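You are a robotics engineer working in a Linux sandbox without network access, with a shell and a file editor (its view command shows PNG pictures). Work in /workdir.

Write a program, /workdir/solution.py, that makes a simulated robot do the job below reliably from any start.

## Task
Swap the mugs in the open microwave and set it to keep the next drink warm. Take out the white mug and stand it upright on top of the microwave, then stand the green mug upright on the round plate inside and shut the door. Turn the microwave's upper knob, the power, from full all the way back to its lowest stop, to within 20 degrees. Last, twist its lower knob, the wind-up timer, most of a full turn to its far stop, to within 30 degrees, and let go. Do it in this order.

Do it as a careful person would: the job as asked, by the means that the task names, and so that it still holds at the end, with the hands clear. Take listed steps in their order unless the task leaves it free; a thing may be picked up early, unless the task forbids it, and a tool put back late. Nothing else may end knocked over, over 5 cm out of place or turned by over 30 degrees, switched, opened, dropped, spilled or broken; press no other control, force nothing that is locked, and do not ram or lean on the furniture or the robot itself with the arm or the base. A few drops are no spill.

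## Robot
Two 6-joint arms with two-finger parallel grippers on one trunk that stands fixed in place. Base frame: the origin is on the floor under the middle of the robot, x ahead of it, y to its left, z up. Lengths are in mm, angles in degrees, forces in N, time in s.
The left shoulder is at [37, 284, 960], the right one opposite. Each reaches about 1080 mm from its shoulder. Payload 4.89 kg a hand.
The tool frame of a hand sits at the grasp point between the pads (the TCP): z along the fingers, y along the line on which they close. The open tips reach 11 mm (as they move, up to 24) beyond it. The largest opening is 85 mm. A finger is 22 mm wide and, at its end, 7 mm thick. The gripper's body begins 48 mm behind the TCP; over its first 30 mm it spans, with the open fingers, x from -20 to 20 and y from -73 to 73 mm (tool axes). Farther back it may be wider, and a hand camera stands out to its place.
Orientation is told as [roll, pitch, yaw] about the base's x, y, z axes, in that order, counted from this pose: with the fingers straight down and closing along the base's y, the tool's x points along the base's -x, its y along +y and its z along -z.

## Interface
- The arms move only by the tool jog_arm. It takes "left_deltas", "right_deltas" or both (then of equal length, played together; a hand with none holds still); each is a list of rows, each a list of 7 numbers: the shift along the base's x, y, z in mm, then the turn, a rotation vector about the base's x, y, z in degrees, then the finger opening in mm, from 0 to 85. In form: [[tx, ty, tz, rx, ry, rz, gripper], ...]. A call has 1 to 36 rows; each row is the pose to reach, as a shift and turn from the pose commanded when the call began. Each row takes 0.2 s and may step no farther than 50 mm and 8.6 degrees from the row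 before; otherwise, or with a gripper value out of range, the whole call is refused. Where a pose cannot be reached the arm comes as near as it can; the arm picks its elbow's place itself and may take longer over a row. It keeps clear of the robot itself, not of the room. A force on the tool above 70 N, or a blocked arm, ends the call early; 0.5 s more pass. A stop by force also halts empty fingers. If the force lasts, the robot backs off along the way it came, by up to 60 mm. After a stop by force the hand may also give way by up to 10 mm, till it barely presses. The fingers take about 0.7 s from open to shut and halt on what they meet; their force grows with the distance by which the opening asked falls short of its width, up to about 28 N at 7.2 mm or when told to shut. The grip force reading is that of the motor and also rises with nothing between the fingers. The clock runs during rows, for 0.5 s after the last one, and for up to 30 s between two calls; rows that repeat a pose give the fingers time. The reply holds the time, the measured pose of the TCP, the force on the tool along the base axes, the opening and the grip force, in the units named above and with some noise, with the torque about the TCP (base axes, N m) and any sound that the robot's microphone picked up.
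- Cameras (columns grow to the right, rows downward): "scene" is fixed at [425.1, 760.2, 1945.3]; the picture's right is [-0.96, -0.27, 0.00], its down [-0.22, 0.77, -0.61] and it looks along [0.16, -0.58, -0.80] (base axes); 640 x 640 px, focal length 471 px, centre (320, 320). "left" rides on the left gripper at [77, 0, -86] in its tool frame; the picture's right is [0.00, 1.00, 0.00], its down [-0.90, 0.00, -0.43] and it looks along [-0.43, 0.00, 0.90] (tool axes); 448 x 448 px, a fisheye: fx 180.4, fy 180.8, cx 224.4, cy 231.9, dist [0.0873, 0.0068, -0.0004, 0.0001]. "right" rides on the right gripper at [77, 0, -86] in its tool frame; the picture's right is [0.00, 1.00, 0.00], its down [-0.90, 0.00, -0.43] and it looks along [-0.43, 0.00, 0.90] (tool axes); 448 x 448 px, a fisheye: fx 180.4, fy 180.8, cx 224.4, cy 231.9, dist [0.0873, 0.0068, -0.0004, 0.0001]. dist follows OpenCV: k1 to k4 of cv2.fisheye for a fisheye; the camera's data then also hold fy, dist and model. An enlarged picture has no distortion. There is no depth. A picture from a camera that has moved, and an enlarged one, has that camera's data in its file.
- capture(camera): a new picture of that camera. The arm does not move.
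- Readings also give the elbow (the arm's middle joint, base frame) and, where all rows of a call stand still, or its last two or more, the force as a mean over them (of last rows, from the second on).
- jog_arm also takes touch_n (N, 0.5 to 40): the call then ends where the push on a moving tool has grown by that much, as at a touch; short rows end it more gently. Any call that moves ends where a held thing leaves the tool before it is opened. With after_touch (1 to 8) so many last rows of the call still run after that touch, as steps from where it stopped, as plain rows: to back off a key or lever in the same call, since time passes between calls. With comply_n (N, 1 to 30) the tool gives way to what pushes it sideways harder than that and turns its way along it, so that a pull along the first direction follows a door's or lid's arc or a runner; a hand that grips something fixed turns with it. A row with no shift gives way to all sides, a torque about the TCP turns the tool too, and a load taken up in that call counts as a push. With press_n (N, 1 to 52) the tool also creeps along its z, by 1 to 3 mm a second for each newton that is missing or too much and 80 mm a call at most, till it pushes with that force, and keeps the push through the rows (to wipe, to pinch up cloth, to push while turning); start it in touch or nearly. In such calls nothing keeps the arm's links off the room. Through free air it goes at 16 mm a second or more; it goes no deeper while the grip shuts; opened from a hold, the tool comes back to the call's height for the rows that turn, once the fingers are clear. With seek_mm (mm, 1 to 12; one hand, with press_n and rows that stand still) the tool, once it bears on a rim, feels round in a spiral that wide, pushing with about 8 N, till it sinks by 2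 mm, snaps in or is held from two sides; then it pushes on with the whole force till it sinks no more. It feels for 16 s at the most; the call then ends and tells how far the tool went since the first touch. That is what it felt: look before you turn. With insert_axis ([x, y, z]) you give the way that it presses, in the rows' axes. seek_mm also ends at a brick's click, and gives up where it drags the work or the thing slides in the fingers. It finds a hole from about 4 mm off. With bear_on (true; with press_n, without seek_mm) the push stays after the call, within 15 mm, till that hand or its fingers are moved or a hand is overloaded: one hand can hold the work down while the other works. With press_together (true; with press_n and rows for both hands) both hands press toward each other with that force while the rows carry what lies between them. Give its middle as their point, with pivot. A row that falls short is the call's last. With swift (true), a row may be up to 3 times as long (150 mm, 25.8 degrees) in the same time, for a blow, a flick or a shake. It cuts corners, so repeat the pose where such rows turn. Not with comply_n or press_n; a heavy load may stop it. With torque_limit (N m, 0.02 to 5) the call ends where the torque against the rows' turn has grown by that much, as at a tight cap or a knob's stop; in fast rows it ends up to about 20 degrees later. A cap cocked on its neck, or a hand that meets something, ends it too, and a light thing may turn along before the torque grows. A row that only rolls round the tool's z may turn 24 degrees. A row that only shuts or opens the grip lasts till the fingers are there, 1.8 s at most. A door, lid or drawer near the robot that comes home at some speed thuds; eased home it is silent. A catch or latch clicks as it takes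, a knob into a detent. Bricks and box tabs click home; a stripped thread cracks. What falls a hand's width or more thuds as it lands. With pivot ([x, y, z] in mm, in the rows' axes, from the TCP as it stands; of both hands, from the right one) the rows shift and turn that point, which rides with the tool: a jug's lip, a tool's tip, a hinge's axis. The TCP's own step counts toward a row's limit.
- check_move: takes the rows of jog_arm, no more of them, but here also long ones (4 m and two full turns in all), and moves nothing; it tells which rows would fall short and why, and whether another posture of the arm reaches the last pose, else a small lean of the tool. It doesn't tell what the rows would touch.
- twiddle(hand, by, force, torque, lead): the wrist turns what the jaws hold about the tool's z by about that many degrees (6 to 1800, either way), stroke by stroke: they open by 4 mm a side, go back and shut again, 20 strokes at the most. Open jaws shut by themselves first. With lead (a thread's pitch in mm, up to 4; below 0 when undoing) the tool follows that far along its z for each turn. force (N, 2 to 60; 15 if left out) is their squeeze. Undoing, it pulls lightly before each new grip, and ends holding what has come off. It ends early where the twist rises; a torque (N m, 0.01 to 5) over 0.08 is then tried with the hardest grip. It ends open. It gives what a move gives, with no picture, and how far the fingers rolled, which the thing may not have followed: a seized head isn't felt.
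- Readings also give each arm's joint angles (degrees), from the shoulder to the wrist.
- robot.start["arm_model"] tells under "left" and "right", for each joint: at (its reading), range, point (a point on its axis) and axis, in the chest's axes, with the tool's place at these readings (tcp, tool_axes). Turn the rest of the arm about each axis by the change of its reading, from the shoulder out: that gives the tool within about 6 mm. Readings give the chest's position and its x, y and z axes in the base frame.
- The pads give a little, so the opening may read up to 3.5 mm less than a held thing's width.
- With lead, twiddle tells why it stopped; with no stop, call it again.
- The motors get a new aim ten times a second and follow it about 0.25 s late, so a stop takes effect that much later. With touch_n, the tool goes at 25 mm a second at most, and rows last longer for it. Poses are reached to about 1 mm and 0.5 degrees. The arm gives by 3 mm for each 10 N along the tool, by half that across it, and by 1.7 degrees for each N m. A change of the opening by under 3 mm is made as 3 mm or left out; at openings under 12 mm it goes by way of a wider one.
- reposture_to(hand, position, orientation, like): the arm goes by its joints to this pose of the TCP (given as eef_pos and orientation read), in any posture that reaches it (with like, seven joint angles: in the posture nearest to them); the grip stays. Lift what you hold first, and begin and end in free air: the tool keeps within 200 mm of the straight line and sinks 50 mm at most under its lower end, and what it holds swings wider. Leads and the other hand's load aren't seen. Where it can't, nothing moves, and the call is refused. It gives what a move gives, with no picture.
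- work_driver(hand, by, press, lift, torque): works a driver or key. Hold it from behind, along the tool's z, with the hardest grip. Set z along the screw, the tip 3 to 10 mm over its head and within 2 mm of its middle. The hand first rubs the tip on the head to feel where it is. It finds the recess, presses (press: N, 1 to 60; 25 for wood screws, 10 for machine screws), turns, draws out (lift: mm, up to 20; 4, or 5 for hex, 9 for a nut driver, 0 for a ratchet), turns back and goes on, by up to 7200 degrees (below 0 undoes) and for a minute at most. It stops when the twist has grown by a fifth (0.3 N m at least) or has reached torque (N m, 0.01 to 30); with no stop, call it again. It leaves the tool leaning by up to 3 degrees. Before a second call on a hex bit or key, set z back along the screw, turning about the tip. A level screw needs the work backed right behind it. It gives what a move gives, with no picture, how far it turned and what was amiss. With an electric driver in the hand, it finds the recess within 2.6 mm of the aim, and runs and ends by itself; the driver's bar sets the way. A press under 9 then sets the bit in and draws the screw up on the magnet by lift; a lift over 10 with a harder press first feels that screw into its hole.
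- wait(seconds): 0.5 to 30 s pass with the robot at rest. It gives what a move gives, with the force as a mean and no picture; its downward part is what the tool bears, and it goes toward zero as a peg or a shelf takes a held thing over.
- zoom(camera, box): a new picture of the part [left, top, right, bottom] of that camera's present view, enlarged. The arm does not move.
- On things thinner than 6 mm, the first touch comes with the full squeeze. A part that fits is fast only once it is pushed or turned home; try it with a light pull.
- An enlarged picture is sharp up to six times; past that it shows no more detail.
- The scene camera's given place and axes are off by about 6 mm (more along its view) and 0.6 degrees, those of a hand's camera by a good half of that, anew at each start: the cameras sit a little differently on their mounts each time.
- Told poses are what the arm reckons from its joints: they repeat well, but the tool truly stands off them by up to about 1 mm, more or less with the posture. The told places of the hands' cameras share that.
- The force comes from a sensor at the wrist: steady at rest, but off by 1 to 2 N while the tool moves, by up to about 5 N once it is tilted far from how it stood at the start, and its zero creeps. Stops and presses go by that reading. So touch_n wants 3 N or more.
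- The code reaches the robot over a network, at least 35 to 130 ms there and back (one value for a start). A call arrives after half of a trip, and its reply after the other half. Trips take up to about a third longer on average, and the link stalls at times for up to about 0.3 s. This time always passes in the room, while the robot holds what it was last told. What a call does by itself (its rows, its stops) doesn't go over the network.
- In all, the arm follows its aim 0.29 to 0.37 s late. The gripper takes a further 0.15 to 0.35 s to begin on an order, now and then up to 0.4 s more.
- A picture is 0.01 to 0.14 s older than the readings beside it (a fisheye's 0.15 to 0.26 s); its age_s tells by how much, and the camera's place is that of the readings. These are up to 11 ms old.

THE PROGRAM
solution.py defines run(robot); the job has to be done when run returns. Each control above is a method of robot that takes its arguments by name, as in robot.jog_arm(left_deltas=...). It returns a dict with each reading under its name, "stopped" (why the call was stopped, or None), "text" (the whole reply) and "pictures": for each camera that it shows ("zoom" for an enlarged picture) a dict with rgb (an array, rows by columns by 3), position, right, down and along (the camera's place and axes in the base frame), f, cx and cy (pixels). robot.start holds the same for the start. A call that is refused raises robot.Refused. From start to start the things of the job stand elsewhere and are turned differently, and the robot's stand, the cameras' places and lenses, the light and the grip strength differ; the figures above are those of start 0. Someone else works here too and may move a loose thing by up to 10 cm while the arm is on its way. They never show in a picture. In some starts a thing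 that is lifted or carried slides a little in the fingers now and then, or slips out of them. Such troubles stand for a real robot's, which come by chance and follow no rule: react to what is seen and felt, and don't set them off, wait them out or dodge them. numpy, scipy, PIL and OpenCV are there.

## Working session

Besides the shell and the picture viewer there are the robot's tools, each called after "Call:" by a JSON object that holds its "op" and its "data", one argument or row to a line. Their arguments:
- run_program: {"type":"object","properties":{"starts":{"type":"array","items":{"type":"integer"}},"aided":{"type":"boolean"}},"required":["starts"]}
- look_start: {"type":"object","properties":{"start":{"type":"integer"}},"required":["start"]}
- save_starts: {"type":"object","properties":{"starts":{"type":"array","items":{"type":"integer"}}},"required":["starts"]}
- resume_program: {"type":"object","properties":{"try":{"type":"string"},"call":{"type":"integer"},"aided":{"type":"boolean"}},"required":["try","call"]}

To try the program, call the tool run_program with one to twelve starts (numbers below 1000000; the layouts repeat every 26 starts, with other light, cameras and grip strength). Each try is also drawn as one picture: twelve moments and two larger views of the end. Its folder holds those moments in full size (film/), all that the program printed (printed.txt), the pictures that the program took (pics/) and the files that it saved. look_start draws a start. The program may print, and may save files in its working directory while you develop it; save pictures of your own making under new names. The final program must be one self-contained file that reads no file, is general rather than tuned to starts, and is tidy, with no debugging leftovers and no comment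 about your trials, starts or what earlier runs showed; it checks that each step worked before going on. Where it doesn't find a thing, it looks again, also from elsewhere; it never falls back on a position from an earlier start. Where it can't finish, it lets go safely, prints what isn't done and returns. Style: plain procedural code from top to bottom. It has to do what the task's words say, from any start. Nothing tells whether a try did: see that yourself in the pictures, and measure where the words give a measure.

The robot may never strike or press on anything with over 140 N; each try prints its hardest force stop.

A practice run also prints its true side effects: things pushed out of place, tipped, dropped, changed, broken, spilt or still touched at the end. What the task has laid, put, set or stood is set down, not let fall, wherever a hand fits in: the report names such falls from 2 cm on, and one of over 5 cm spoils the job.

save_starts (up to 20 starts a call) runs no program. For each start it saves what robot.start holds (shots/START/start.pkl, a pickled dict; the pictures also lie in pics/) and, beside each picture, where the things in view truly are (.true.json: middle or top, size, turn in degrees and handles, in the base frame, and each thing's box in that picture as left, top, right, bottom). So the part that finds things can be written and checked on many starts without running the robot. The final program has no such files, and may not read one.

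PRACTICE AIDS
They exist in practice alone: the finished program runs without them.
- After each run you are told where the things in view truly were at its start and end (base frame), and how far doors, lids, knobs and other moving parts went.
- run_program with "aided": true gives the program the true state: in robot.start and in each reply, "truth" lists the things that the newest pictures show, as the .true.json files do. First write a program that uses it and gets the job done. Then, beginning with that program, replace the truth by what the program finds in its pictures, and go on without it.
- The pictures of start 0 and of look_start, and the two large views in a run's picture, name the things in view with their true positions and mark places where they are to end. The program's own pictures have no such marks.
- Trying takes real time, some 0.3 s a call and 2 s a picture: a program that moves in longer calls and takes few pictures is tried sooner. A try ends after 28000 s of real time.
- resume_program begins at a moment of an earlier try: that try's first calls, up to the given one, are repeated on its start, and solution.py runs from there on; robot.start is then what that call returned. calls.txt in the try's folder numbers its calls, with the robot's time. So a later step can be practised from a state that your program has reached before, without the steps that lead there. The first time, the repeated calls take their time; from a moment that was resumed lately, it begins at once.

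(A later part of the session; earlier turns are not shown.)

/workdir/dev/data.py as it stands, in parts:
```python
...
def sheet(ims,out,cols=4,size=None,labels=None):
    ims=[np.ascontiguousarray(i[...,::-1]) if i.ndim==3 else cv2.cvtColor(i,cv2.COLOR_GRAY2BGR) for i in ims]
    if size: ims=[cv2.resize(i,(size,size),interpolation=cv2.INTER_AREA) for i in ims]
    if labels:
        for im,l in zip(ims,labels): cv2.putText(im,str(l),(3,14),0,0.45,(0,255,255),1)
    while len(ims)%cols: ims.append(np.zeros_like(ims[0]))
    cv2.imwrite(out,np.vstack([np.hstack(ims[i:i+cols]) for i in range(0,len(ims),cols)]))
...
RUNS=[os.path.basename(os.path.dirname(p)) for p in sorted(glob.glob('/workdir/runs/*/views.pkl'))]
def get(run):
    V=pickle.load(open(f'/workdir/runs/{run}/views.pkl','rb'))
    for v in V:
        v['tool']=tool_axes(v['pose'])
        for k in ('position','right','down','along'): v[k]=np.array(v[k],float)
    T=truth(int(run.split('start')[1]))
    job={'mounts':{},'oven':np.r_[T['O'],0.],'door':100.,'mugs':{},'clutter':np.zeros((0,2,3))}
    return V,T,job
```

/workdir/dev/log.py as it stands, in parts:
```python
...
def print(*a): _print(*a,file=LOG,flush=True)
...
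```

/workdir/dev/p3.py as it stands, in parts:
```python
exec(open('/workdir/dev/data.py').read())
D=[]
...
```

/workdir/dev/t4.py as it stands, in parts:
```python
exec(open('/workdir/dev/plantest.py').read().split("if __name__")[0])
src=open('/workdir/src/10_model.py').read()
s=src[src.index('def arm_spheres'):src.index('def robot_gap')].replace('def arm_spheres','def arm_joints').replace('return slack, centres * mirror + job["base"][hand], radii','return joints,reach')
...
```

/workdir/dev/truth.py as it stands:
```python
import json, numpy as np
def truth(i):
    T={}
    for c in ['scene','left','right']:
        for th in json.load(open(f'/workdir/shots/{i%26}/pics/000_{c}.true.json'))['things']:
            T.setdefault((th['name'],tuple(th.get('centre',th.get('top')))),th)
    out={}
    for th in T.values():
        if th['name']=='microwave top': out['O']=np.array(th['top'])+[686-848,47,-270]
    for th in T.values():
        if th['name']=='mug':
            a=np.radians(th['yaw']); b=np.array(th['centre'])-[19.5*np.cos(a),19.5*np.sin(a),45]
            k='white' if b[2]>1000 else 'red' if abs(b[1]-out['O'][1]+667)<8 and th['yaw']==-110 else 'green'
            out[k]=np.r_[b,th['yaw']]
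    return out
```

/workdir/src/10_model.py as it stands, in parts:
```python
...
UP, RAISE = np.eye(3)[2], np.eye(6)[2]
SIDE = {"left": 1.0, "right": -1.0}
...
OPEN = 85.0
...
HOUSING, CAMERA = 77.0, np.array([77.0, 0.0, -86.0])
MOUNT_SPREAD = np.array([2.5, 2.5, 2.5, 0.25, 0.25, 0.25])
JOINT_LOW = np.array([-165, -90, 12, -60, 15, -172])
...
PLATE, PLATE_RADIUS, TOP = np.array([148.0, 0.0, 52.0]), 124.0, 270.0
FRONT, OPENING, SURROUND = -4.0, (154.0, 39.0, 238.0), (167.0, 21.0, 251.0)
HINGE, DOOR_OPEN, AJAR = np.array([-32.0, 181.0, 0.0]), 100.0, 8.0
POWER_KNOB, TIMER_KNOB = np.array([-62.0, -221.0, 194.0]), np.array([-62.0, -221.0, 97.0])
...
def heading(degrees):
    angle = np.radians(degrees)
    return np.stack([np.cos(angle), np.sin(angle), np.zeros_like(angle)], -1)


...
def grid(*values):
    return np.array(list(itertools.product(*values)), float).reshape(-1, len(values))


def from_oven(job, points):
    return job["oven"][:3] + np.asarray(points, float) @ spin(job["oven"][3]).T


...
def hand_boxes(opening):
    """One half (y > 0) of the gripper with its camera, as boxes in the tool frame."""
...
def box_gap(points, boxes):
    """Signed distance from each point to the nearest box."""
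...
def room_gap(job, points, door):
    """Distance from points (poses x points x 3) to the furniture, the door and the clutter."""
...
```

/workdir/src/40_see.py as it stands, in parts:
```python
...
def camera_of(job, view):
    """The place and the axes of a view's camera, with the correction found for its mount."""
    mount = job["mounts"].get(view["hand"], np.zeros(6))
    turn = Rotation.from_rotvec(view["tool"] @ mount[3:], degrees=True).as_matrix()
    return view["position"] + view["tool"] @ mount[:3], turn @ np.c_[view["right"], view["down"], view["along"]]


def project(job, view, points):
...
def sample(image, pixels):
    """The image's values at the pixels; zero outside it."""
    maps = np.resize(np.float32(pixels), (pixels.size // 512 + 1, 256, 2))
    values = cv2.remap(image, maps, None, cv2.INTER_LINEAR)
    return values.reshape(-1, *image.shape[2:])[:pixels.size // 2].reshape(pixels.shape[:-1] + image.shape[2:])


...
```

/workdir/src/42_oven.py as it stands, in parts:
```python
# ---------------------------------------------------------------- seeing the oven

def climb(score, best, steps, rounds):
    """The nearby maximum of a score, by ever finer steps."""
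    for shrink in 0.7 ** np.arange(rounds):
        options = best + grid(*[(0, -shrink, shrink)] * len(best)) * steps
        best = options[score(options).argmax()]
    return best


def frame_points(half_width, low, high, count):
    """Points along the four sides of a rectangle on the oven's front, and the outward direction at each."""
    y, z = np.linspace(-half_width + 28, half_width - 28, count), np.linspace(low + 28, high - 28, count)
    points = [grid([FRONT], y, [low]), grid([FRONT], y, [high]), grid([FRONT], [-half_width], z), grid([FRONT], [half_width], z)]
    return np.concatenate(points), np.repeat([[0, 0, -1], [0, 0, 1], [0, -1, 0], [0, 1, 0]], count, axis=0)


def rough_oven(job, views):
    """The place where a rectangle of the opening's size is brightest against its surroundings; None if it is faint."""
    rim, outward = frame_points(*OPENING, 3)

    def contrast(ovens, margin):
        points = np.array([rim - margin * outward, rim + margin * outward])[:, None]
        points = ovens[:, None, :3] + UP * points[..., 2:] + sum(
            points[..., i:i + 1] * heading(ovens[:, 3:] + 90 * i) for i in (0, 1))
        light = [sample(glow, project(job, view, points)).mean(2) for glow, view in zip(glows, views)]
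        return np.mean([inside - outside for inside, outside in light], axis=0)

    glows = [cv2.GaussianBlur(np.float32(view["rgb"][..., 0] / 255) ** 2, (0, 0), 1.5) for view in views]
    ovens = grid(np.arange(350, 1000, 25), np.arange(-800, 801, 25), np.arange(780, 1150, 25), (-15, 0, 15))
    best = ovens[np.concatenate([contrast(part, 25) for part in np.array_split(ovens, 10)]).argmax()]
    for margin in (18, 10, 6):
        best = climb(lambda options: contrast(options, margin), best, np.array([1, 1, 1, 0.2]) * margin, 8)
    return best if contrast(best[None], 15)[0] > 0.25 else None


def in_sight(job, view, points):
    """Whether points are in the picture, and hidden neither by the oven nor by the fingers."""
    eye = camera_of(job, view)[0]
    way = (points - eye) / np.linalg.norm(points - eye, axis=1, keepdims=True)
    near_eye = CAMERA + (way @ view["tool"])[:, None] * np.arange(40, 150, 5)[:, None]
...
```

```bash
cd /workdir && export OMP_NUM_THREADS=1 OPENBLAS_NUM_THREADS=1 && python - <<'EOF'
def sub(path,a,b):
    s=open(path).read(); assert s.count(a)==1,(path,a,s.count(a)); open(path,'w').write(s.replace(a,b))
sub('src/10_model.py','FRONT, OPENING, SURROUND = -4.0, (154.0, 39.0, 238.0), (167.0, 21.0, 251.0)\n','OPENING = np.array([(1.0, -155.0, 39.5), (1.0, 155.0, 241.5)])\n')
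sub('src/10_model.py','[2.5, 2.5, 2.5, 0.25, 0.25, 0.25]','[2.5, 2.5, 4.5, 0.2, 0.2, 0.25]')
open('src/42_oven.py','w').write('''# ---------------------------------------------------------------- seeing the oven

def climb(score, best, steps, rounds):
    """The nearby maximum of a score, by ever finer steps."""
    for shrink in 0.7 ** np.arange(rounds):
        options = best + grid(*[(0, -shrink, shrink)] * len(best)) * steps
        best = options[score(options).argmax()]
    return best


def opening_points(count):
    """So many points along each side of the oven's opening, and the outward direction at each."""
    y, z = np.linspace(OPENING[0] + 28, OPENING[1] - 28, count).T[1:]
    points = np.vstack([grid(OPENING[:1, 0], OPENING[:, 1], z), grid(OPENING[:1, 0], y, OPENING[:, 2])])
    return points, ((points == OPENING[1]) * 1.0 - (points == OPENING[0]))


def rough_oven(job, views):
    """The place where a rectangle of the opening's size is brightest against its surroundings; None if it is faint."""
    def contrast(ovens, margin):
        x, y, z = np.moveaxis([rim - margin * outward, rim + margin * outward], -1, 0)[:, :, None, :, None]
        points = ovens[:, None, :3] + x * heading(ovens[:, 3:]) + y * heading(ovens[:, 3:] + 90) + z * UP
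        light = [sample(glow, project(job, view, points)).mean(2) for glow, view in zip(glows, views)]
        return np.mean([inside - outside for inside, outside in light], axis=0)

    rim, outward = opening_points(3)
    glows = [cv2.GaussianBlur(np.float32(view["rgb"][..., 0] / 255) ** 2, (0, 0), 1.5) for view in views]
    ovens = grid(np.arange(350, 1000, 25), np.arange(-800, 801, 25), np.arange(780, 1150, 25), (-15, 0, 15))
    best = ovens[np.concatenate([contrast(part, 25) for part in np.array_split(ovens, 10)]).argmax()]
    for margin in (18, 10, 6):
        best = climb(lambda options: contrast(options, margin), best, np.array([1, 1, 1, 0.2]) * margin, 8)
    return best if contrast(best[None], 15)[0] > 0.2 else None


def in_sight(job, view, points):
    """Whether points are in the picture, and hidden neither by the oven nor by the fingers."""
    rays = points - camera_of(job, view)[0]
    lengths = np.linalg.norm(rays, axis=1, keepdims=True)
    near_eye = CAMERA + (rays / lengths @ view["tool"])[:, None] * np.arange(40, 150, 5)[:, None]
    near_eye[..., 1] = np.abs(near_eye[..., 1])
    near_point = points[:, None] - rays[:, None] * np.geomspace(16 / lengths, 0.9, 50, axis=1)
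    return ((box_gap(near_eye, hand_boxes(OPEN)).min(1) > 4)
            & (room_gap({**job, "clutter": []}, near_point, job["door"]).min(1) > 1)
            & (np.abs(project(job, view, points) / len(view["rgb"]) - 0.5).max(1) < 0.48))


def opening_edges(job, view, window):
    """Where the lit opening ends in the picture, within window mm of the model: points, pixels and their normals."""
    points, outward = opening_points(12)
    across = outward[:, None, None] * np.linspace(-window, window, 41)[:, None, None]
    along = np.cross(outward, [1, 0, 0])[:, None, None] * np.arange(-6, 7, 2)[:, None]
    strips = project(job, view, from_oven(job, points[:, None, None] + across + along))
    profiles = sample(cv2.GaussianBlur(np.float32(view["rgb"]).mean(2), (0, 0), 0.8), strips).mean(2)
    drops = -np.gradient(profiles, axis=1)
    weights = np.maximum(drops - 0.6 * drops.max(1, keepdims=True), 0) + 1e-9
    pixels = (weights[..., None] * strips[:, :, 3]).sum(1) / weights.sum(1, keepdims=True)
    normals = (strips[:, 20, -1] - strips[:, 20, 0]) @ [[0, 1], [-1, 0]]
    good = in_sight(job, view, from_oven(job, points)) & (profiles[:, 0] > 1.3 * profiles.min(1) + 10)
    return points[good], pixels[good], normals[good] / np.linalg.norm(normals[good], axis=1, keepdims=True)


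def fit_oven(job, views):
    """Fit the oven's place and the cameras' mounts to the opening's edges. Returns the share of them that agree."""
    def misses(values):
        job["oven"], job["mounts"] = values[:4], dict(zip(SIDE, values[4:].reshape(2, 6) * MOUNT_SPREAD))
        return np.concatenate([((pixels - project(job, view, from_oven(job, points))) * normals).sum(1)
                               for view, (points, pixels, normals) in zip(views, edges)])

    values = np.r_[job["oven"], np.ravel([job["mounts"][hand] / MOUNT_SPREAD for hand in SIDE])]
    nudges, prior = np.eye(16) / 10, np.eye(16)[4:]
    for window in (24, 18, 12, 8, 5, 5):
        edges = [opening_edges(job, view, window) for view in views]
        for _ in range(4):
            off = misses(values)
            weights = 1 / np.hypot(1, 4 * off / window)
            slopes = np.column_stack([10 * (misses(values + nudge) - off) for nudge in nudges])
            values = values - np.linalg.lstsq(np.vstack([slopes * weights[:, None], prior]),
                                              np.r_[off * weights, values[4:]], rcond=None)[0]
        off = misses(values)
    return (np.abs(off) < 1.5).sum() / (48 * len(views))
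''')
sub('src/40_see.py','job["mounts"].get(view["hand"], np.zeros(6))','job["mounts"][view["hand"]]')
sub('dev/data.py',"'mounts':{}","'mounts':{h:np.zeros(6) for h in SIDE}")
EOF
cat > dev/p2.py <<'EOF'
exec(open('/workdir/dev/data.py').read())
M={}
for run in RUNS:
    V,T,job=get(run); t=time.time(); O=job['oven'].copy()
    views=[v for v in V if 'oven_zoom' in v['tag']]
    job['oven']=rough_oven(job,V[:2]); r=job['oven']-O
    q0=fit_oven(job,V[:2]); r2=job['oven']-O
    if not views: print(run,r,r2,q0); continue
    q1=fit_oven(job,views[:3]); r3=job['oven']-O
    q=fit_oven(job,views)
    M[run]=(job['oven'],job['mounts'])
    print(run,r.round(),r2.round(1),f'{q0:.2f}',r3.round(1),f'{q1:.2f}',(job['oven']-O).round(1),f'{q:.2f}',[m.round(1) for m in job['mounts'].values() if abs(m).max()>1e-3],f'{time.time()-t:.1f}s')
pickle.dump(M,open('/tmp/fits.pkl','wb'))
EOF
python dev/p2.py | sed 's/array//g; s/  */ /g'
```

```text
013_start0 [-3. 2. 4. -3.] [ 5.2 3.7 2.9 -6.4] 0.45 [-0.8 -0.3 -1.4 -0.1] 0.99 [-1. 0.1 -0.3 -0.2] 0.98 [([-3. , 0.2, -0.6, -0.1, 0.1, 0.2]), ([ 1. , 1.8, 4.8, -0.2, -0.1, -0.1])] 1.0s
016_start0 [-5. 2. 4. -3.] [-25.7 14.4 26.6 -0.9] 0.41 [-4.4 -4.1 -1.1 5.7] 0.58 [ 0.4 0.1 -0.8 -0.1] 0.98 [([-3.4, 0.1, 0.6, -0.1, 0.1, 0.1]), ([ 0.5, 2.1, 6. , -0.1, -0.2, -0.1])] 1.0s
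016_start10 [-11.5 3.22 15.6 -2.83] [-6.33 -3.5 11.25 -0.53] 0.3645833333333333
016_start3 [ 3. 3. -0. -3.] [-20.4 15.8 23.1 -0.7] 0.41 [ -3.2 -12.6 4.6 11.4] 0.49 [-0.9 0.7 0.6 -0.3] 0.97 [([ 0.6, -0.4, -10.5, -0.1, 0.1, -0.1]), ([ 2.2, 2.3, -2.6, -0. , -0. , -0. ])] 1.0s
016_start5 [-3.51 -1.4 7.63 0.15] [-17.68 -15.15 28.76 1.06] 0.3854166666666667
018_start1 [-28. -10. 27. -3.] [-22.7 -12.9 25.5 0.6] 0.50 [-1.5 -0.2 0.2 -0. ] 0.97 [-1. 0.6 0.5 -0.2] 0.98 [([ 0.4, 0.4, 2.2, -0. , 0.2, 0.2]), ([ 0.7, -1.9, 0.6, -0.1, -0.3, 0.3])] 1.0s
018_start10 [-16. 10. 18. -3.] [-6.3 -3.7 11.4 -0.5] 0.45 [-0.4 -0.3 0.2 -0.3] 0.85 [-0.4 -0.3 0.2 -0.3] 0.85 [([-3.1, 3.5, 1.2, -0.1, -0.4, -0.1])] 0.8s
018_start11 [-0. 4. 7. -2.] [-6.2 -0.8 17.1 -0.8] 0.60 [ 2.6 0.2 -1. 0. ] 1.00 [ 2.6 0.2 -1. 0. ] 1.00 [([-0.1, -1.3, -5.3, 0.2, -0.1, 0.2])] 0.8s
018_start14 [-8. 5. 10. -3.] [ 289.1 -172.5 -155.2 -0.3] 0.26 [ 180.5 -111.7 -103.4 0. ] 0.26 [-21.9 14.9 13.8 -0.4] 0.61 [([-0.1, 11.8, -6. , 0.2, -0.2, 0.4]), ([-2.7, 7.1, -0.6, -0.1, -0.2, -0.4])] 0.9s
018_start2 [-8. -1. 10. -3.] [-28.2 9.5 30.7 0.2] 0.51 [-3.8 1.8 -1.9 4.1] 0.71 [ 1.6 0.7 0.5 -0.2] 0.97 [([-0.6, 5.4, -1.5, -0.1, 0.1, 0.3]), ([ 1.9, -1.9, 1.2, -0.1, 0.1, -0.1])] 1.0s
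018_start4 [-6. 5. 8. -3.] [-2.4 3.8 7.3 -3.3] 0.49 [-0.8 0.2 -0.4 -0.1] 0.94 [-0.8 0.2 -0.4 -0.1] 0.94 [([-2.3, 0.7, 3.5, -0.1, -0.2, 0.1])] 0.8s
018_start5 [-4. 0. 9. -1.] [-14. -5.6 23. -2.4] 0.70 [-0.3 1.9 0.4 0.4] 0.95 [-0.3 1.9 0.4 0.4] 0.95 [([ 1.2, 2.3, 2.7, -0.2, -0.1, 0.5])] 0.8s
018_start7 [-20. -7. 16. -4.] [-18.4 -15.4 23.6 0.1] 0.49 [-0.7 1.8 -0.1 -0.1] 0.97 [-0.7 1.8 -0.1 -0.1] 0.97 [([ 2. , 0.5, -2.8, -0.2, 0. , 0. ])] 0.8s
019_start0 [-5. 1. 4. -3.] [-4.1 6.9 10.6 -4.9] 0.41 [-0.9 -0.4 -1.5 0. ] 0.96 [-0.4 0.2 -0.5 -0.3] 0.96 [([-3.5, 0.6, -0.3, -0. , 0.1, 0.2]), ([ 1. , 2.3, 5.3, -0.1, -0.2, 0. ])] 0.9s
019_start11 [ 1. 5. 4. -1.] [-6.3 -0.5 17.1 -0.8] 0.61 [ 2.7 0.1 -0.8 0. ] 0.99 [ 2.7 0.1 -0.8 0. ] 0.99 [([-0.1, -1.3, -5.2, 0.2, -0.1, 0.2])] 0.7s
020_start0 [-4. 2. 2. -3.] [-31. 15.7 30. 0.4] 0.42 [ -5.3 -10.7 3.7 9.6] 0.46 [-0.1 0.2 -0.6 -0.2] 0.96 [([-3.4, 0.1, 0.1, -0.1, 0.1, 0.2]), ([ 0.7, 1.9, 5.4, -0.1, -0.2, -0. ])] 0.9s
021_start27 [-20. -8. 24. -4.] [-14.1 -12.8 24.3 -0.4] 0.50 [ 0.9 3. 0.1 -0.2] 1.00 [ 1.2 2. -0.1 0.1] 0.99 [([ 5.5, -0. , -5.8, 0.1, 0.2, -0. ]), ([-1.8, 1. , 3.3, -0.1, -0.1, -0. ])] 0.9s
021_start31 [-8. 0. 11. -1.] [-8.4 2.7 18.2 -2.3] 0.69 [ 0.5 2.7 1.1 -0. ] 0.96 [ 0.5 2.7 1.1 -0. ] 0.96 [([-3.6, -0.1, 5.3, -0.1, 0.1, 0.1])] 0.8s
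021_start36 [ 0. 7. 10. -3.] [ 0.7 -0.4 12.6 0.4] 0.46 [ 1.2 1.7 -1.9 0.1] 0.88 [ 3. 2.8 -0.8 -0. ] 0.88 [([-0.2, 0.5, 3.2, -0.1, 0.1, 0.2]), ([ 2.9, 2.7, -3.6, -0.3, -0.3, -0.1])] 0.9s
021_start37 [ -6. -10. 12. -0.] [ -5.5 -11.3 17. -0.8] 0.61 [ 0.5 -0.8 1.5 -0.2] 0.98 [ 0.5 -0.8 1.5 -0.2] 0.98 [([ 0.2, 2.7, -1.7, -0.1, -0. , -0.1])] 0.7s
```

```bash
cd /workdir && export OMP_NUM_THREADS=1 OPENBLAS_NUM_THREADS=1 && cat > dev/p4.py <<'EOF'
exec(open('/workdir/dev/data.py').read())
ims=[]
for run in ('018_start1','018_start14','018_start4','021_start36','021_start31','018_start11'):
    V,T,job=get(run)
    v=V[0] if job['oven'][1]>50 else V[1]
    for v in V[:2]:
        P=project(job,v,from_oven(job,opening_points(8)[0])); c=P.mean(0)
        A=np.array([[3,0,150-3*c[0]],[0,3,150-3*c[1]]]); im=cv2.warpAffine(v['rgb'],A,(300,300),flags=cv2.INTER_CUBIC)
        f=im.astype(np.float32); g=np.clip((2*f[...,0]-f[...,2]-190)/50,0,1)
        for p in P: cv2.circle(im,tuple(np.round(A@[*p,1]).astype(int)),1,(0,255,0),-1)
        ims+=[im,(g*255).astype(np.uint8)]
sheet(ims,'/tmp/a.png',6)
EOF
python dev/p4.py
```

```text
(no output)
```

View /tmp/a.png

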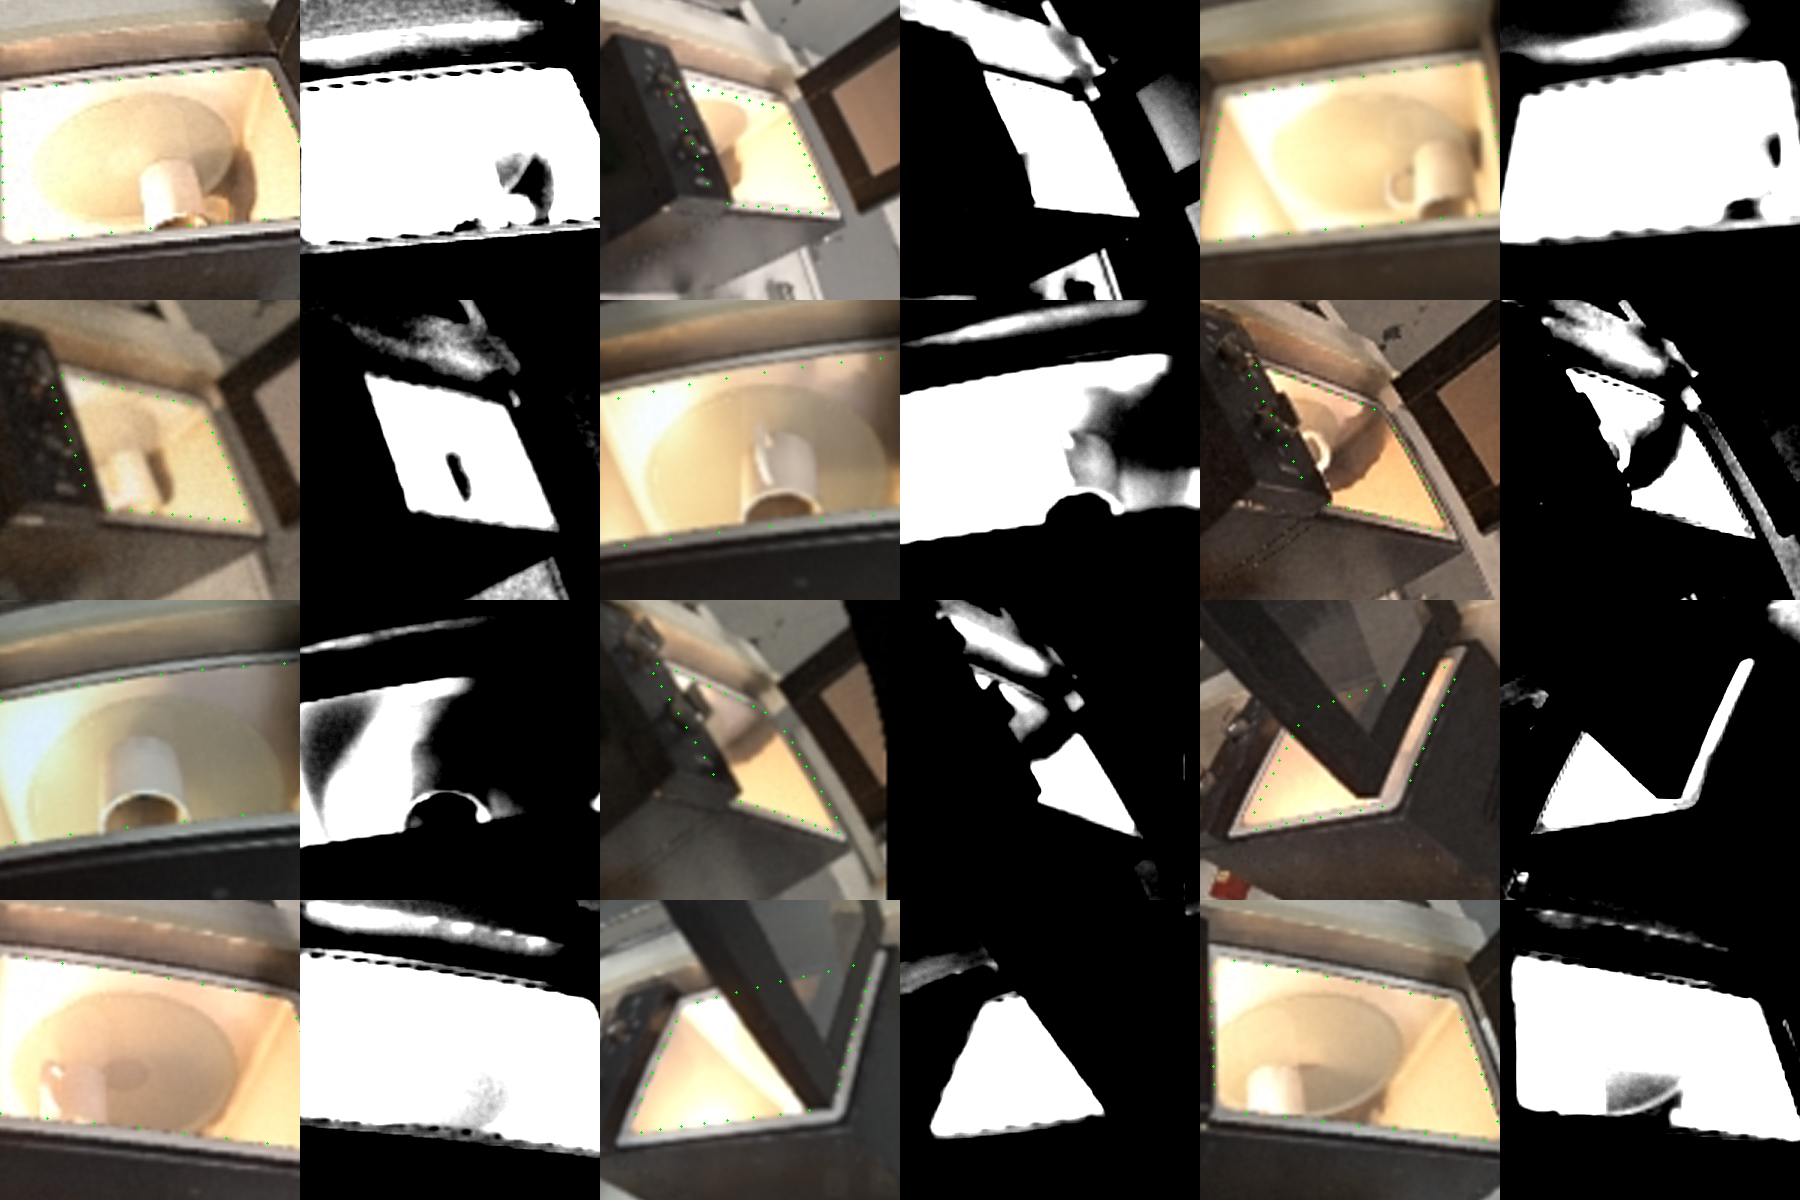

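```bash
cd /workdir && export OMP_NUM_THREADS=1 OPENBLAS_NUM_THREADS=1 && cat >> src/40_see.py <<'EOF'


def edge_map(view, blur):
    """The picture's edges, thinned and then blurred, each as a vector at twice its angle."""
    image = cv2.GaussianBlur(np.log(np.float32(view["rgb"]) + 30), (0, 0), 1.1)
    dx, dy = (cv2.Sobel(image, -1, i, 1 - i) / 8 for i in (1, 0))
    power = (dx**2 + dy**2).mean(2)
    crest = (power / (cv2.dilate(power, np.ones((5, 5))) + 1e-9)) ** 2
    edges = np.dstack([(dx**2 - dy**2).mean(2), 2 * (dx * dy).mean(2)]) * (crest / (power + FAINT_EDGE**2))[..., None]
    return cv2.GaussianBlur(edges, (0, 0), blur) * np.hypot(1, blur)


def edge_match(job, view, edges, points, tangents):
    """For each point of an outline, how well the picture shows an edge there that runs along the tangent."""
    pixels = project(job, view, points)
    dx, dy = np.moveaxis(project(job, view, points + tangents) - pixels, -1, 0)
    found = sample(edges, pixels)
    return (found[..., 0] * (dy**2 - dx**2) - found[..., 1] * 2 * dx * dy) / (dx**2 + dy**2 + 1e-6)
EOF
sed -i 's/^MOUNT_SPREAD = .*/&\nFAINT_EDGE = 0.008/' src/10_model.py
cat > dev/p5.py <<'EOF'
exec(open('/workdir/dev/data.py').read())
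SUR=np.array([(-4.,-167,21),(-4,167,251)])
def rect(R,count):
    y, z = np.linspace(R[0] + 28, R[1] - 28, count).T[1:]
    points = np.vstack([grid(R[:1, 0], R[:, 1], z), grid(R[:1, 0], y, R[:, 2])])
    return points, np.cross((points == R[1]) * 1.0 - (points == R[0]),[1,0,0])
P,Tn=[np.vstack(a) for a in zip(rect(OPENING,5),rect(SUR,5))]
def place(ovens,p): return p[:,:1]*heading(ovens[:,3:])+p[:,1:2]*heading(ovens[:,3:]+90)+p[:,2:]*UP
def align(job,view):
    def score(ovens): return edge_match(job,view,edges,ovens[:,None,:3]+place(ovens,P),place(ovens,Tn)).mean(1)
    edges=edge_map(view,1.5); r=np.arange(-36,37,4.)
    ovens=job['oven']+grid(r,r,r,np.arange(-6,7,2.))
    s=np.concatenate([score(p) for p in np.array_split(ovens,10)])
    best=ovens[s.argmax()]; edges=edge_map(view,0.7)
    best=climb(score,best,np.array([3,3,3,1.]),10)
    return best,score(best[None])[0]
for run in RUNS:
    V,T,job=get(run); t=time.time(); O=job['oven'].copy()
    job['oven']=rough_oven(job,V[:2]); out=[(job['oven']-O).round()]
    for v in [V[0] if O[1]>50 else V[1]]+[v for v in V if 'oven_zoom' in v['tag']][:3]:
        b,s=align(job,v); out+=[(b-O).round(1),f'{s:.2f}']
    print(run,*out,f'{time.time()-t:.1f}s')
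EOF
python dev/p5.py | sed 's/array//g; s/  */ /g'
```

```text
013_start0 [-3. 2. 4. -3.] [-8.1 0. 8. 0.9] 0.49 [-2.5 1.1 3.7 0. ] 0.46 [-13. -9.5 15.2 0.4] 0.50 [-17.7 0.6 -0.9 -5.6] 0.49 1.6s
016_start0 [-5. 2. 4. -3.] [-8.6 0.2 8.3 0.8] 0.47 [-3.7 3.7 3.9 -1.8] 0.44 [-19.3 -15.9 16. 2.7] 0.41 [-13.4 -7.9 0.1 -0.5] 0.52 1.7s
016_start10 [-12. 3. 16. -3.] [-17.6 -10.2 21.9 -0.7] 0.50 0.6s
016_start3 [ 3. 3. -0. -3.] [1.5 0.1 0.2 0.6] 0.48 [-3. -6.4 10.4 -0.1] 0.46 [-4.1 -7.6 10.5 -0.2] 0.54 [ 8.9 1.8 -13.6 -0.5] 0.54 1.8s
016_start5 [-4. -1. 8. 0.] [-5.1 -5.2 13.1 0.9] 0.50 0.6s
018_start1 [-28. -10. 27. -3.] [-5.9 -2.3 11.7 0.4] 0.51 [-20.8 5.7 18.6 0.8] 0.44 [-13.6 -6.7 18.2 0.8] 0.52 [-2.5 0.2 7.7 0.2] 0.53 1.6s
018_start10 [-16. 10. 18. -3.] [-18.2 -10.8 22.4 -0.7] 0.50 [-12.6 6.7 3.2 -2. ] 0.40 [-3.5 -5.9 9.3 -0.3] 0.47 [-11.9 -3.3 -15.4 2.1] 0.46 1.3s
018_start11 [-0. 4. 7. -2.] [-5.1 -1.8 8.8 -0.3] 0.47 [-4.1 -4. 12.8 0.3] 0.47 [-7.2 3.1 9.5 -5.3] 0.44 [ 7. 3.5 -14.1 0.5] 0.55 1.5s
018_start14 [-8. 5. 10. -3.] [-2.8 0.9 10.1 0.3] 0.54 [-12. -0.9 7. -4.1] 0.45 [-9.9 -7. 17.4 0.2] 0.52 [-10.5 -8. -10.4 0.3] 0.57 1.5s
018_start2 [-8. -1. 10. -3.] [-6.3 -5.9 11.6 1.1] 0.52 [-3.8 -1.6 2.4 1.4] 0.46 [ -7.4 -10.1 20.6 0.7] 0.46 [ -8.4 -12.9 -11. 0.5] 0.51 1.4s
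018_start4 [-6. 5. 8. -3.] [-5. 3. 3.2 -2.2] 0.48 [-19.2 10. 16.1 -1.4] 0.43 [-4.9 -3.4 1.1 0.7] 0.46 [ -4.8 -1.2 -12.4 0.1] 0.53 1.3s
018_start5 [-4. 0. 9. -1.] [-5.7 -6.2 13.9 1.4] 0.52 [-19.4 -6.4 16.3 0.8] 0.39 [-0.9 0.4 4.3 1.5] 0.44 [-5.9 0.2 5. 1.5] 0.45 1.6s
018_start7 [-20. -7. 16. -4.] [-4.3 -3.7 9.3 -0.6] 0.60 [-10.7 6.3 15. -0.3] 0.49 [ 3.1 2.5 0.4 -0. ] 0.54 [ -8.8 -10.2 4.6 1.6] 0.53 1.5s
019_start0 [-5. 1. 4. -3.] [-8.8 0.9 7.7 0.3] 0.49 [-3.8 4.3 3.8 -2. ] 0.41 [ 0.2 -7.1 12.4 3.6] 0.48 [-13.4 -8.3 -0.1 0.1] 0.52 1.4s
019_start11 [ 1. 5. 4. -1.] [-5.1 -1.2 9. -0.2] 0.46 [ 8.6 1.7 -3.2 2.1] 0.46 [-6. -6.5 9.3 0.3] 0.51 [ -2.7 -3.4 -15. 0.7] 0.52 1.5s
020_start0 [-4. 2. 2. -3.] [-8.2 0.3 8. 1.2] 0.48 [-2.8 3.3 -2.4 -1.4] 0.43 [-12.7 -8.9 14.7 0.1] 0.44 [-13.3 -9.4 -13.3 1. ] 0.50 1.4s
021_start27 [-20. -8. 24. -4.] [ 6.4 -2.2 7.8 0.5] 0.58 [-2.4 -7.7 16.2 -0.3] 0.51 [-3.5 -0.2 16. 0. ] 0.55 [ 8.4 5. 8.7 -0.5] 0.56 1.6s
021_start31 [-8. 0. 11. -1.] [-8.6 -3.7 17.3 -0.1] 0.52 [-15.7 -6.6 18.6 0.4] 0.48 [-17.4 -6. 18.8 0.3] 0.47 [-18.6 -0.9 2.8 -2.2] 0.51 1.6s
021_start36 [ 0. 7. 10. -3.] [ 0.2 -0.6 10.5 0.8] 0.53 [-0. 0.5 6. 0.4] 0.44 [ 1.3 1.9 10.4 0.8] 0.52 [-19. -0.4 17.1 0.6] 0.56 1.3s
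021_start37 [ -6. -10. 12. -0.] [ -2.7 -10.9 10.6 -0.7] 0.44 [-10.3 -8.8 -9.1 -0.9] 0.46 [-8.8 -2. 4.2 -4.9] 0.43 [ -9.3 -10.4 -9.2 -0.4] 0.55 1.4s
```

```bash
cd /workdir && export OMP_NUM_THREADS=1 OPENBLAS_NUM_THREADS=1 && cat > dev/p5.py <<'EOF'
exec(open('/workdir/dev/data.py').read())
def contrast(job, view, ovens, margin, pw):
    rim, outward = opening_points(5)
    x, y, z = np.moveaxis([rim - margin * outward, rim + margin * outward], -1, 0)[:, :, None, :, None]
    points = ovens[:, None, :3] + x * heading(ovens[:, 3:]) + y * heading(ovens[:, 3:] + 90) + z * UP
    f=np.float32(view['rgb'])/255
    g={0:f[...,0]**2,1:f[...,0]**4,2:f[...,0]**2*np.clip(1+2*(f[...,0]-f[...,2]),0,2)}[pw]
    inside,outside=sample(cv2.GaussianBlur(g,(0,0),0.8), project(job, view, points)).mean(2)
    return inside-outside
def align(job,view,pw):
    best=job['oven']
    for margin in (24,14,8,5):
        best=climb(lambda o: contrast(job,view,o,margin,pw),best,np.array([1,1,1,0.1])*margin*0.6,7)
    return best,contrast(job,view,best[None],12,pw)[0]
for pw in (0,1,2):
  print('mode',pw)
  for run in RUNS[1:]:
    if run[:3] in ('019','020'): continue
    V,T,job=get(run); t=time.time(); O=job['oven'].copy()
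    job['oven']=rough_oven(job,V[:2]); out=[(job['oven']-O).round()]
    for v in [V[0] if O[1]>50 else V[1]]+[v for v in V if 'oven_zoom' in v['tag']][:3]:
        b,s=align(job,v,pw); out+=[(b-O).round().astype(int),f'{s:.2f}']
    print(run,*out)
EOF
python dev/p5.py | sed 's/array//g; s/  */ /g'
```

```text
mode 0
016_start0 [-5. 2. 4. -3.] [-4 -1 -3 0] 0.61 [-1 3 -1 0] 0.67 [ 0 5 -2 -2] 0.64 [ 3 4 -5 -3] 0.66
016_start10 [-12. 3. 16. -3.] [-7 2 7 -3] 0.50
016_start3 [ 3. 3. -0. -3.] [ 9 0 -13 -2] 0.50 [13 5 -8 -1] 0.51 [12 4 -9 -2] 0.55 [14 4 -4 -1] 0.49
016_start5 [-4. -1. 8. 0.] [-17 -15 26 1] 0.59
018_start1 [-28. -10. 27. -3.] [-23 -12 28 0] 0.55 [-8 4 15 -4] 0.66 [-4 3 5 -1] 0.66 [-2 -1 5 -1] 0.62
018_start10 [-16. 10. 18. -3.] [-7 1 5 -3] 0.50 [-5 6 -2 -3] 0.57 [-3 -6 1 -1] 0.47 [ 1 -1 -5 -2] 0.54
018_start11 [-0. 4. 7. -2.] [-8 -1 10 -1] 0.72 [ 8 8 -1 -1] 0.67 [ 6 8 -5 -2] 0.73 [13 5 -6 0] 0.73
018_start14 [-8. 5. 10. -3.] [ 2 -1 -3 0] 0.62 [3 1 0 0] 0.66 [-7 1 0 -3] 0.53 [ 4 5 -2 -2] 0.63
018_start2 [-8. -1. 10. -3.] [-3 -7 0 0] 0.58 [ 1 2 -3 -1] 0.57 [6 0 5 0] 0.56 [ 2 4 -3 -5] 0.65
018_start4 [-6. 5. 8. -3.] [-6 0 -1 0] 0.53 [-1 3 -4 -1] 0.55 [-1 2 -3 -2] 0.59 [-2 3 -4 -2] 0.63
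018_start5 [-4. 0. 9. -1.] [-17 -14 27 1] 0.58 [-7 5 -2 -3] 0.71 [ 3 6 1 -1] 0.71 [3 1 0 0] 0.72
018_start7 [-20. -7. 16. -4.] [-4 -3 2 -2] 0.71 [ 5 3 -4 -1] 0.60 [ 6 7 -2 -2] 0.63 [ 6 5 -1 -3] 0.62
021_start27 [-20. -8. 24. -4.] [ 3 1 13 -3] 0.53 [10 5 1 -2] 0.58 [ 9 13 0 -2] 0.59 [12 9 2 -3] 0.57
021_start31 [-8. 0. 11. -1.] [-4 0 5 0] 0.61 [-2 5 -1 -1] 0.69 [-5 8 4 -2] 0.69 [-2 8 -1 -3] 0.72
021_start36 [ 0. 7. 10. -3.] [ 1 3 7 -1] 0.44 [ 5 3 -2 -1] 0.51 [4 3 0 0] 0.38 [ 5 3 -2 1] 0.53
021_start37 [ -6. -10. 12. -0.] [ -8 -11 17 -2] 0.69 [ 5 1 -6 -2] 0.68 [ 5 -1 3 0] 0.68 [ 9 -2 -1 -1] 0.69
mode 1
016_start0 [-5. 2. 4. -3.] [-1 -1 -5 -1] 0.66 [ 1 4 -4 -2] 0.76 [ 3 1 -5 -1] 0.68 [ 3 4 -6 -2] 0.76
016_start10 [-12. 3. 16. -3.] [-6 -2 -4 -1] 0.50
016_start3 [ 3. 3. -0. -3.] [ 14 1 -16 -3] 0.47 [11 6 -6 -2] 0.46 [12 4 -9 -2] 0.55 [14 3 -4 -1] 0.43
016_start5 [-4. -1. 8. 0.] [ 1 -1 1 1] 0.78
018_start1 [-28. -10. 27. -3.] [-4 0 17 -1] 0.58 [ 1 -1 2 0] 0.81 [0 3 2 1] 0.80 [-2 0 5 -1] 0.79
018_start10 [-16. 10. 18. -3.] [-6 -2 -4 -1] 0.50 [ 0 1 -8 -1] 0.67 [-2 -5 0 -1] 0.54 [ 1 -1 -6 -1] 0.62
018_start11 [-0. 4. 7. -2.] [ 2 5 -4 0] 0.78 [ 9 8 -2 -2] 0.73 [ 9 6 -9 -2] 0.84 [13 4 -5 1] 0.87
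018_start14 [-8. 5. 10. -3.] [ 5 0 -5 -1] 0.80 [ 5 1 -2 -1] 0.82 [ 6 3 -3 -1] 0.57 [ 7 4 -3 -3] 0.75
018_start2 [-8. -1. 10. -3.] [ 3 -7 -6 0] 0.61 [ 4 1 -5 -1] 0.57 [10 -1 0 -1] 0.58 [ 7 1 -3 -3] 0.68
018_start4 [-6. 5. 8. -3.] [-4 -1 -3 0] 0.54 [-3 6 -1 -2] 0.55 [ 0 3 -2 -2] 0.66 [-2 3 -4 -2] 0.76
018_start5 [-4. 0. 9. -1.] [ 0 -1 1 1] 0.78 [-2 2 2 0] 0.87 [ 3 5 2 -1] 0.85 [ 2 4 0 -2] 0.90
018_start7 [-20. -7. 16. -4.] [ 3 -2 -4 -1] 0.84 [ 5 5 -2 -2] 0.61 [ 7 7 -1 -2] 0.68 [ 6 7 0 -4] 0.65
021_start27 [-20. -8. 24. -4.] [12 0 -4 0] 0.56 [11 7 1 -4] 0.59 [10 17 0 -6] 0.60 [10 11 2 -5] 0.55
021_start31 [-8. 0. 11. -1.] [-1 0 2 0] 0.76 [-2 6 0 -1] 0.80 [-1 4 -1 -2] 0.87 [-1 6 -2 -2] 0.80
021_start36 [ 0. 7. 10. -3.] [ 3 6 5 -3] 0.33 [ 4 6 0 -3] 0.49 [3 2 0 0] 0.31 [ 0 8 1 -3] 0.52
021_start37 [ -6. -10. 12. -0.] [ 1 -6 1 -1] 0.77 [ 5 1 -5 -2] 0.84 [ 9 -2 -1 -1] 0.87 [ 9 -6 -1 1] 0.84
mode 2
016_start0 [-5. 2. 4. -3.] [-2 0 -5 0] 1.07 [ 1 4 -4 -2] 1.24 [ 3 1 -5 -1] 1.15 [ 2 3 -6 -2] 1.19
016_start10 [-12. 3. 16. -3.] [-6 1 4 -3] 0.80
016_start3 [ 3. 3. -0. -3.] [ 8 0 -12 -1] 0.90 [ 7 12 -8 -6] 0.89 [12 4 -9 -2] 1.03 [12 7 -4 -4] 0.91
016_start5 [-4. -1. 8. 0.] [-1 -2 2 1] 0.94
018_start1 [-28. -10. 27. -3.] [-23 -12 28 0] 0.80 [-1 -2 4 -1] 1.15 [-4 0 6 1] 1.10 [-6 1 4 -1] 1.02
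018_start10 [-16. 10. 18. -3.] [-6 2 4 -3] 0.77 [-5 6 -3 -3] 0.90 [-2 -5 0 -1] 0.80 [ 1 -1 -5 -2] 0.84
018_start11 [-0. 4. 7. -2.] [-3 1 -1 -1] 1.12 [ 8 9 -2 -2] 1.17 [ 8 3 -6 0] 1.27 [10 9 -5 -3] 1.33
018_start14 [-8. 5. 10. -3.] [ 3 0 -3 0] 1.08 [ 2 2 0 -1] 1.14 [ 4 1 -1 1] 0.90 [ 4 7 -2 -4] 1.07
018_start2 [-8. -1. 10. -3.] [ 0 -7 -2 0] 0.93 [ 1 -1 -3 -2] 0.90 [ 6 -2 5 1] 0.90 [ 1 2 1 -4] 1.04
018_start4 [-6. 5. 8. -3.] [-5 0 -2 0] 0.90 [-1 2 -4 0] 0.95 [-2 3 -2 -2] 1.07 [-2 4 -4 -3] 1.12
018_start5 [-4. 0. 9. -1.] [-1 -2 3 1] 0.94 [-2 0 2 1] 1.14 [ 2 5 1 -1] 1.26 [ 3 -2 2 1] 1.26
018_start7 [-20. -7. 16. -4.] [-3 -3 0 -2] 1.18 [ 5 3 -3 -1] 1.11 [ 6 7 -1 -2] 1.18 [ 5 7 -1 -3] 1.15
021_start27 [-20. -8. 24. -4.] [ 7 0 0 -2] 0.80 [12 4 0 -2] 0.95 [10 13 0 -2] 0.98 [11 10 3 -4] 0.92
021_start31 [-8. 0. 11. -1.] [-3 0 4 0] 0.97 [-2 5 1 -1] 1.31 [-1 5 -1 -2] 1.30 [-2 10 0 -5] 1.33
021_start36 [ 0. 7. 10. -3.] [ 2 0 -1 0] 0.64 [ 2 5 1 -2] 0.83 [3 3 1 0] 0.63 [ 3 4 -2 0] 0.85
021_start37 [ -6. -10. 12. -0.] [-1 -8 3 -1] 1.00 [ 2 3 -2 -2] 1.11 [ 5 -1 3 0] 1.13 [ 8 -4 -1 0] 1.16
```

```bash
cd /workdir && export OMP_NUM_THREADS=1 OPENBLAS_NUM_THREADS=1 && python - <<'EOF'
def sub(path,a,b):
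    s=open(path).read(); assert s.count(a)==1,(path,a,s.count(a)); open(path,'w').write(s.replace(a,b))
s=open('src/42_oven.py').read()
a=s.index('def rough_oven'); b=s.index('def in_sight')
s=s[:a]+'''def glow(job, view, ovens, margin):
    """For each guess at the oven's place, how much brighter the picture is just inside its opening than just outside."""
    rim, outward = opening_points(4)
    x, y, z = np.moveaxis([rim - margin * outward, rim + margin * outward], -1, 0)[:, :, None, :, None]
    points = ovens[:, None, :3] + x * heading(ovens[:, 3:]) + y * heading(ovens[:, 3:] + 90) + z * UP
    red = sample(cv2.GaussianBlur(view["rgb"], (0, 0), 1), project(job, view, points))[..., 0]
    inside, outside = ((red / view["rgb"].max()) ** 4).mean(2)
    return inside - outside


def follow_glow(job, view, oven):
    for margin in (24, 14, 8, 5):
        oven = climb(lambda ovens: glow(job, view, ovens, margin), oven, np.array([0.6, 0.6, 0.6, 0.06]) * margin, 7)
    return oven


def rough_oven(job, views):
    """The oven's place by its lit opening, to about two centimetres; None if no such light is seen."""
    ovens = grid(np.arange(350, 1000, 25), np.arange(-800, 801, 25), np.arange(780, 1150, 25), (-15, 0, 15))
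    scores = np.array([np.concatenate([glow(job, view, part, 25) for part in np.array_split(ovens, 20)]) for view in views])
    best = scores.sum(0).argmax()
    view = views[scores[:, best].argmax()]
    oven = follow_glow(job, view, ovens[best])
    print('glow',glow(job, view, oven[None], 12)[0])
    return oven if glow(job, view, oven[None], 12)[0] > 0.2 else None


'''+s[b:]
s=s.replace('''    for window in (24, 18, 12, 8, 5, 5):
        edges = [opening_edges(job, view, window) for view in views]
''','''    guesses = [{**job, "oven": follow_glow(job, view, job["oven"])} for view in views]
    for window in (10, 7, 5, 4):
        edges = [opening_edges(guess, view, window) for guess, view in zip(guesses, views)]
        guesses = [job] * len(views)
''').replace('for _ in range(4):','for softness in (8, 4, 2, 1.5):').replace('np.hypot(1, 4 * off / window)','np.hypot(1, off / softness)')
open('src/42_oven.py','w').write(s)
sub('dev/p2.py',"q0=fit_oven(job,V[:2]); r2=job['oven']-O","q0=0; r2=r*0")
sub('dev/p2.py',"r.round(),r2.round(1),f'{q0:.2f}',","r.round(),")
EOF
python dev/p2.py | sed 's/array//g; s/  */ /g' | paste - -; sed -i "/print('glow'/d" src/42_oven.py
```

```text
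glow 0.6814593593597589	013_start0 [ 2. -1. -8. -0.] [-0.8 -0.3 -1.4 -0.1] 0.99 [-1. 0.1 -0.3 -0.2] 0.98 [([-3. , 0.1, -0.6, -0.1, 0.1, 0.2]), ([ 1. , 1.8, 4.8, -0.2, -0.1, -0.1])] 1.3s
glow 0.6793503136566084	016_start0 [ 3. -1. -9. -0.] [ 0.3 -0.2 -1.9 -0.1] 0.98 [ 0.4 0.1 -0.8 -0.1] 0.98 [([-3.5, 0.1, 0.6, -0.1, 0.1, 0.1]), ([ 0.5, 2. , 6. , -0.1, -0.2, -0.1])] 1.2s
glow 0.5511092843804641	016_start10 [-3.58 -1.3 -6.55 -1.2 ] [-0. -0. -0. -0.] 0
glow 0.6485399762253924	016_start3 [ 21. 28. -11. -3.] [-1. -0. 0.2 -0.2] 0.98 [-0.9 0.7 0.6 -0.3] 0.97 [([ 0.6, -0.4, -10.5, -0.1, 0.1, -0.1]), ([ 2.2, 2.3, -2.6, -0. , -0. , -0. ])] 1.3s
glow 0.7885158808733104	016_start5 [ 1.78 -0.79 -0.21 0.36] [ 0. -0. -0. 0.] 0
glow 0.7553343354173808	018_start1 [-0. 1. 1. -1.] [-1.6 -0.2 0.2 -0. ] 0.97 [-1. 0.6 0.5 -0.2] 0.98 [([ 0.4, 0.4, 2.2, -0. , 0.2, 0.2]), ([ 0.7, -1.9, 0.7, -0.1, -0.3, 0.3])] 1.5s
glow 0.5402801036658038	018_start10 [-4. -3. -6. -1.] [-0.4 -0.4 0.2 -0.3] 0.84 [-0.4 -0.4 0.2 -0.3] 0.84 [([-3.1, 3.4, 1.2, -0.1, -0.4, -0.1])] 1.0s
glow 0.7926891380463049	018_start11 [ 9. 8. -13. 0.] [ 2.6 0.2 -1. 0. ] 1.00 [ 2.6 0.2 -1. 0. ] 1.00 [([-0.1, -1.2, -5.3, 0.2, -0.1, 0.2])] 1.1s
glow 0.7916028388513513	018_start14 [ 8. -1. -6. -1.] [ 2.1 0.1 -0.8 -0.1] 0.97 [ 2. -0.4 -0.6 -0.1] 0.98 [([-0.2, 1.7, 0.3, 0.2, 0. , 0.2]), ([-2.6, -2.7, 5.4, 0. , 0. , -0.3])] 1.2s
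glow 0.6341351657377006	018_start2 [ 7. -8. -8. -0.] [ 1.3 1.6 0.4 -0.2] 0.99 [ 1.6 0.7 0.5 -0.2] 0.97 [([-0.6, 5.5, -1.5, -0.1, 0.1, 0.3]), ([ 1.9, -1.9, 1.2, -0.1, 0.1, -0.1])] 1.1s
glow 0.4571103431368855	018_start4 [ 17. 59. -15. -3.] [-0.8 0.2 -0.4 -0.1] 0.94 [-0.8 0.2 -0.4 -0.1] 0.94 [([-2.3, 0.7, 3.5, -0.1, -0.2, 0.1])] 1.0s
glow 0.7877032424609409	018_start5 [ 2. -1. -0. 0.] [-0.3 1.9 0.4 0.4] 0.95 [-0.3 1.9 0.4 0.4] 0.95 [([ 1.2, 2.3, 2.7, -0.2, -0.1, 0.5])] 1.0s
glow 0.8464331359703873	018_start7 [ 5. -2. -5. -1.] [-0.7 1.8 -0.1 -0.1] 0.97 [-0.7 1.8 -0.1 -0.1] 0.97 [([ 2. , 0.5, -2.8, -0.2, 0. , 0. ])] 1.1s
glow 0.664495049045845	019_start0 [ 3. -1. -9. 0.] [-1. -0.4 -1.5 0. ] 0.96 [-0.3 0.2 -0.5 -0.3] 0.96 [([-3.5, 0.6, -0.2, -0. , 0.1, 0.2]), ([ 0.9, 2.2, 5.3, -0.1, -0.2, -0. ])] 1.3s
glow 0.8097335455221509	019_start11 [ 7. 7. -10. 0.] [ 2.8 0. -0.8 0. ] 0.99 [ 2.8 0. -0.8 0. ] 0.99 [([-0.2, -1.3, -5.2, 0.2, -0.1, 0.2])] 1.1s
glow 0.675096417608287	020_start0 [ 2. -1. -7. -0.] [-0.2 -0.2 -1.7 -0.1] 0.95 [-0.1 0.2 -0.6 -0.2] 0.96 [([-3.5, 0.1, 0.1, -0.1, 0.1, 0.1]), ([ 0.6, 1.9, 5.4, -0.2, -0.2, -0. ])] 1.2s
glow 0.5695625227798754	021_start27 [15. 1. -6. -1.] [ 0.9 3. 0.1 -0.2] 1.00 [ 1.2 2. -0.1 0.1] 0.99 [([ 5.5, -0. , -5.8, 0.1, 0.2, -0. ]), ([-1.8, 1. , 3.3, -0.1, -0.1, -0. ])] 1.5s
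glow 0.7644731610487256	021_start31 [0. 0. 1. 0.] [ 0.5 2.7 1.1 -0. ] 0.96 [ 0.5 2.7 1.1 -0. ] 0.96 [([-3.6, -0.2, 5.3, -0.1, 0.1, 0.1])] 1.2s
glow 0.3456996613995652	021_start36 [ 5. -1. -7. 1.] [ 1.1 1.7 -1.9 0.1] 0.88 [ 2.9 2.7 -0.9 -0. ] 0.88 [([-0.1, 0.5, 3.2, -0.1, 0. , 0.3]), ([ 3. , 2.7, -3.7, -0.3, -0.3, -0.1])] 1.3s
glow 0.8144005352243046	021_start37 [ 5. -5. -4. -1.] [ 0.5 -0.8 1.5 -0.2] 0.98 [ 0.5 -0.8 1.5 -0.2] 0.98 [([ 0.2, 2.7, -1.7, -0.1, -0. , -0.1])] 1.1s
```

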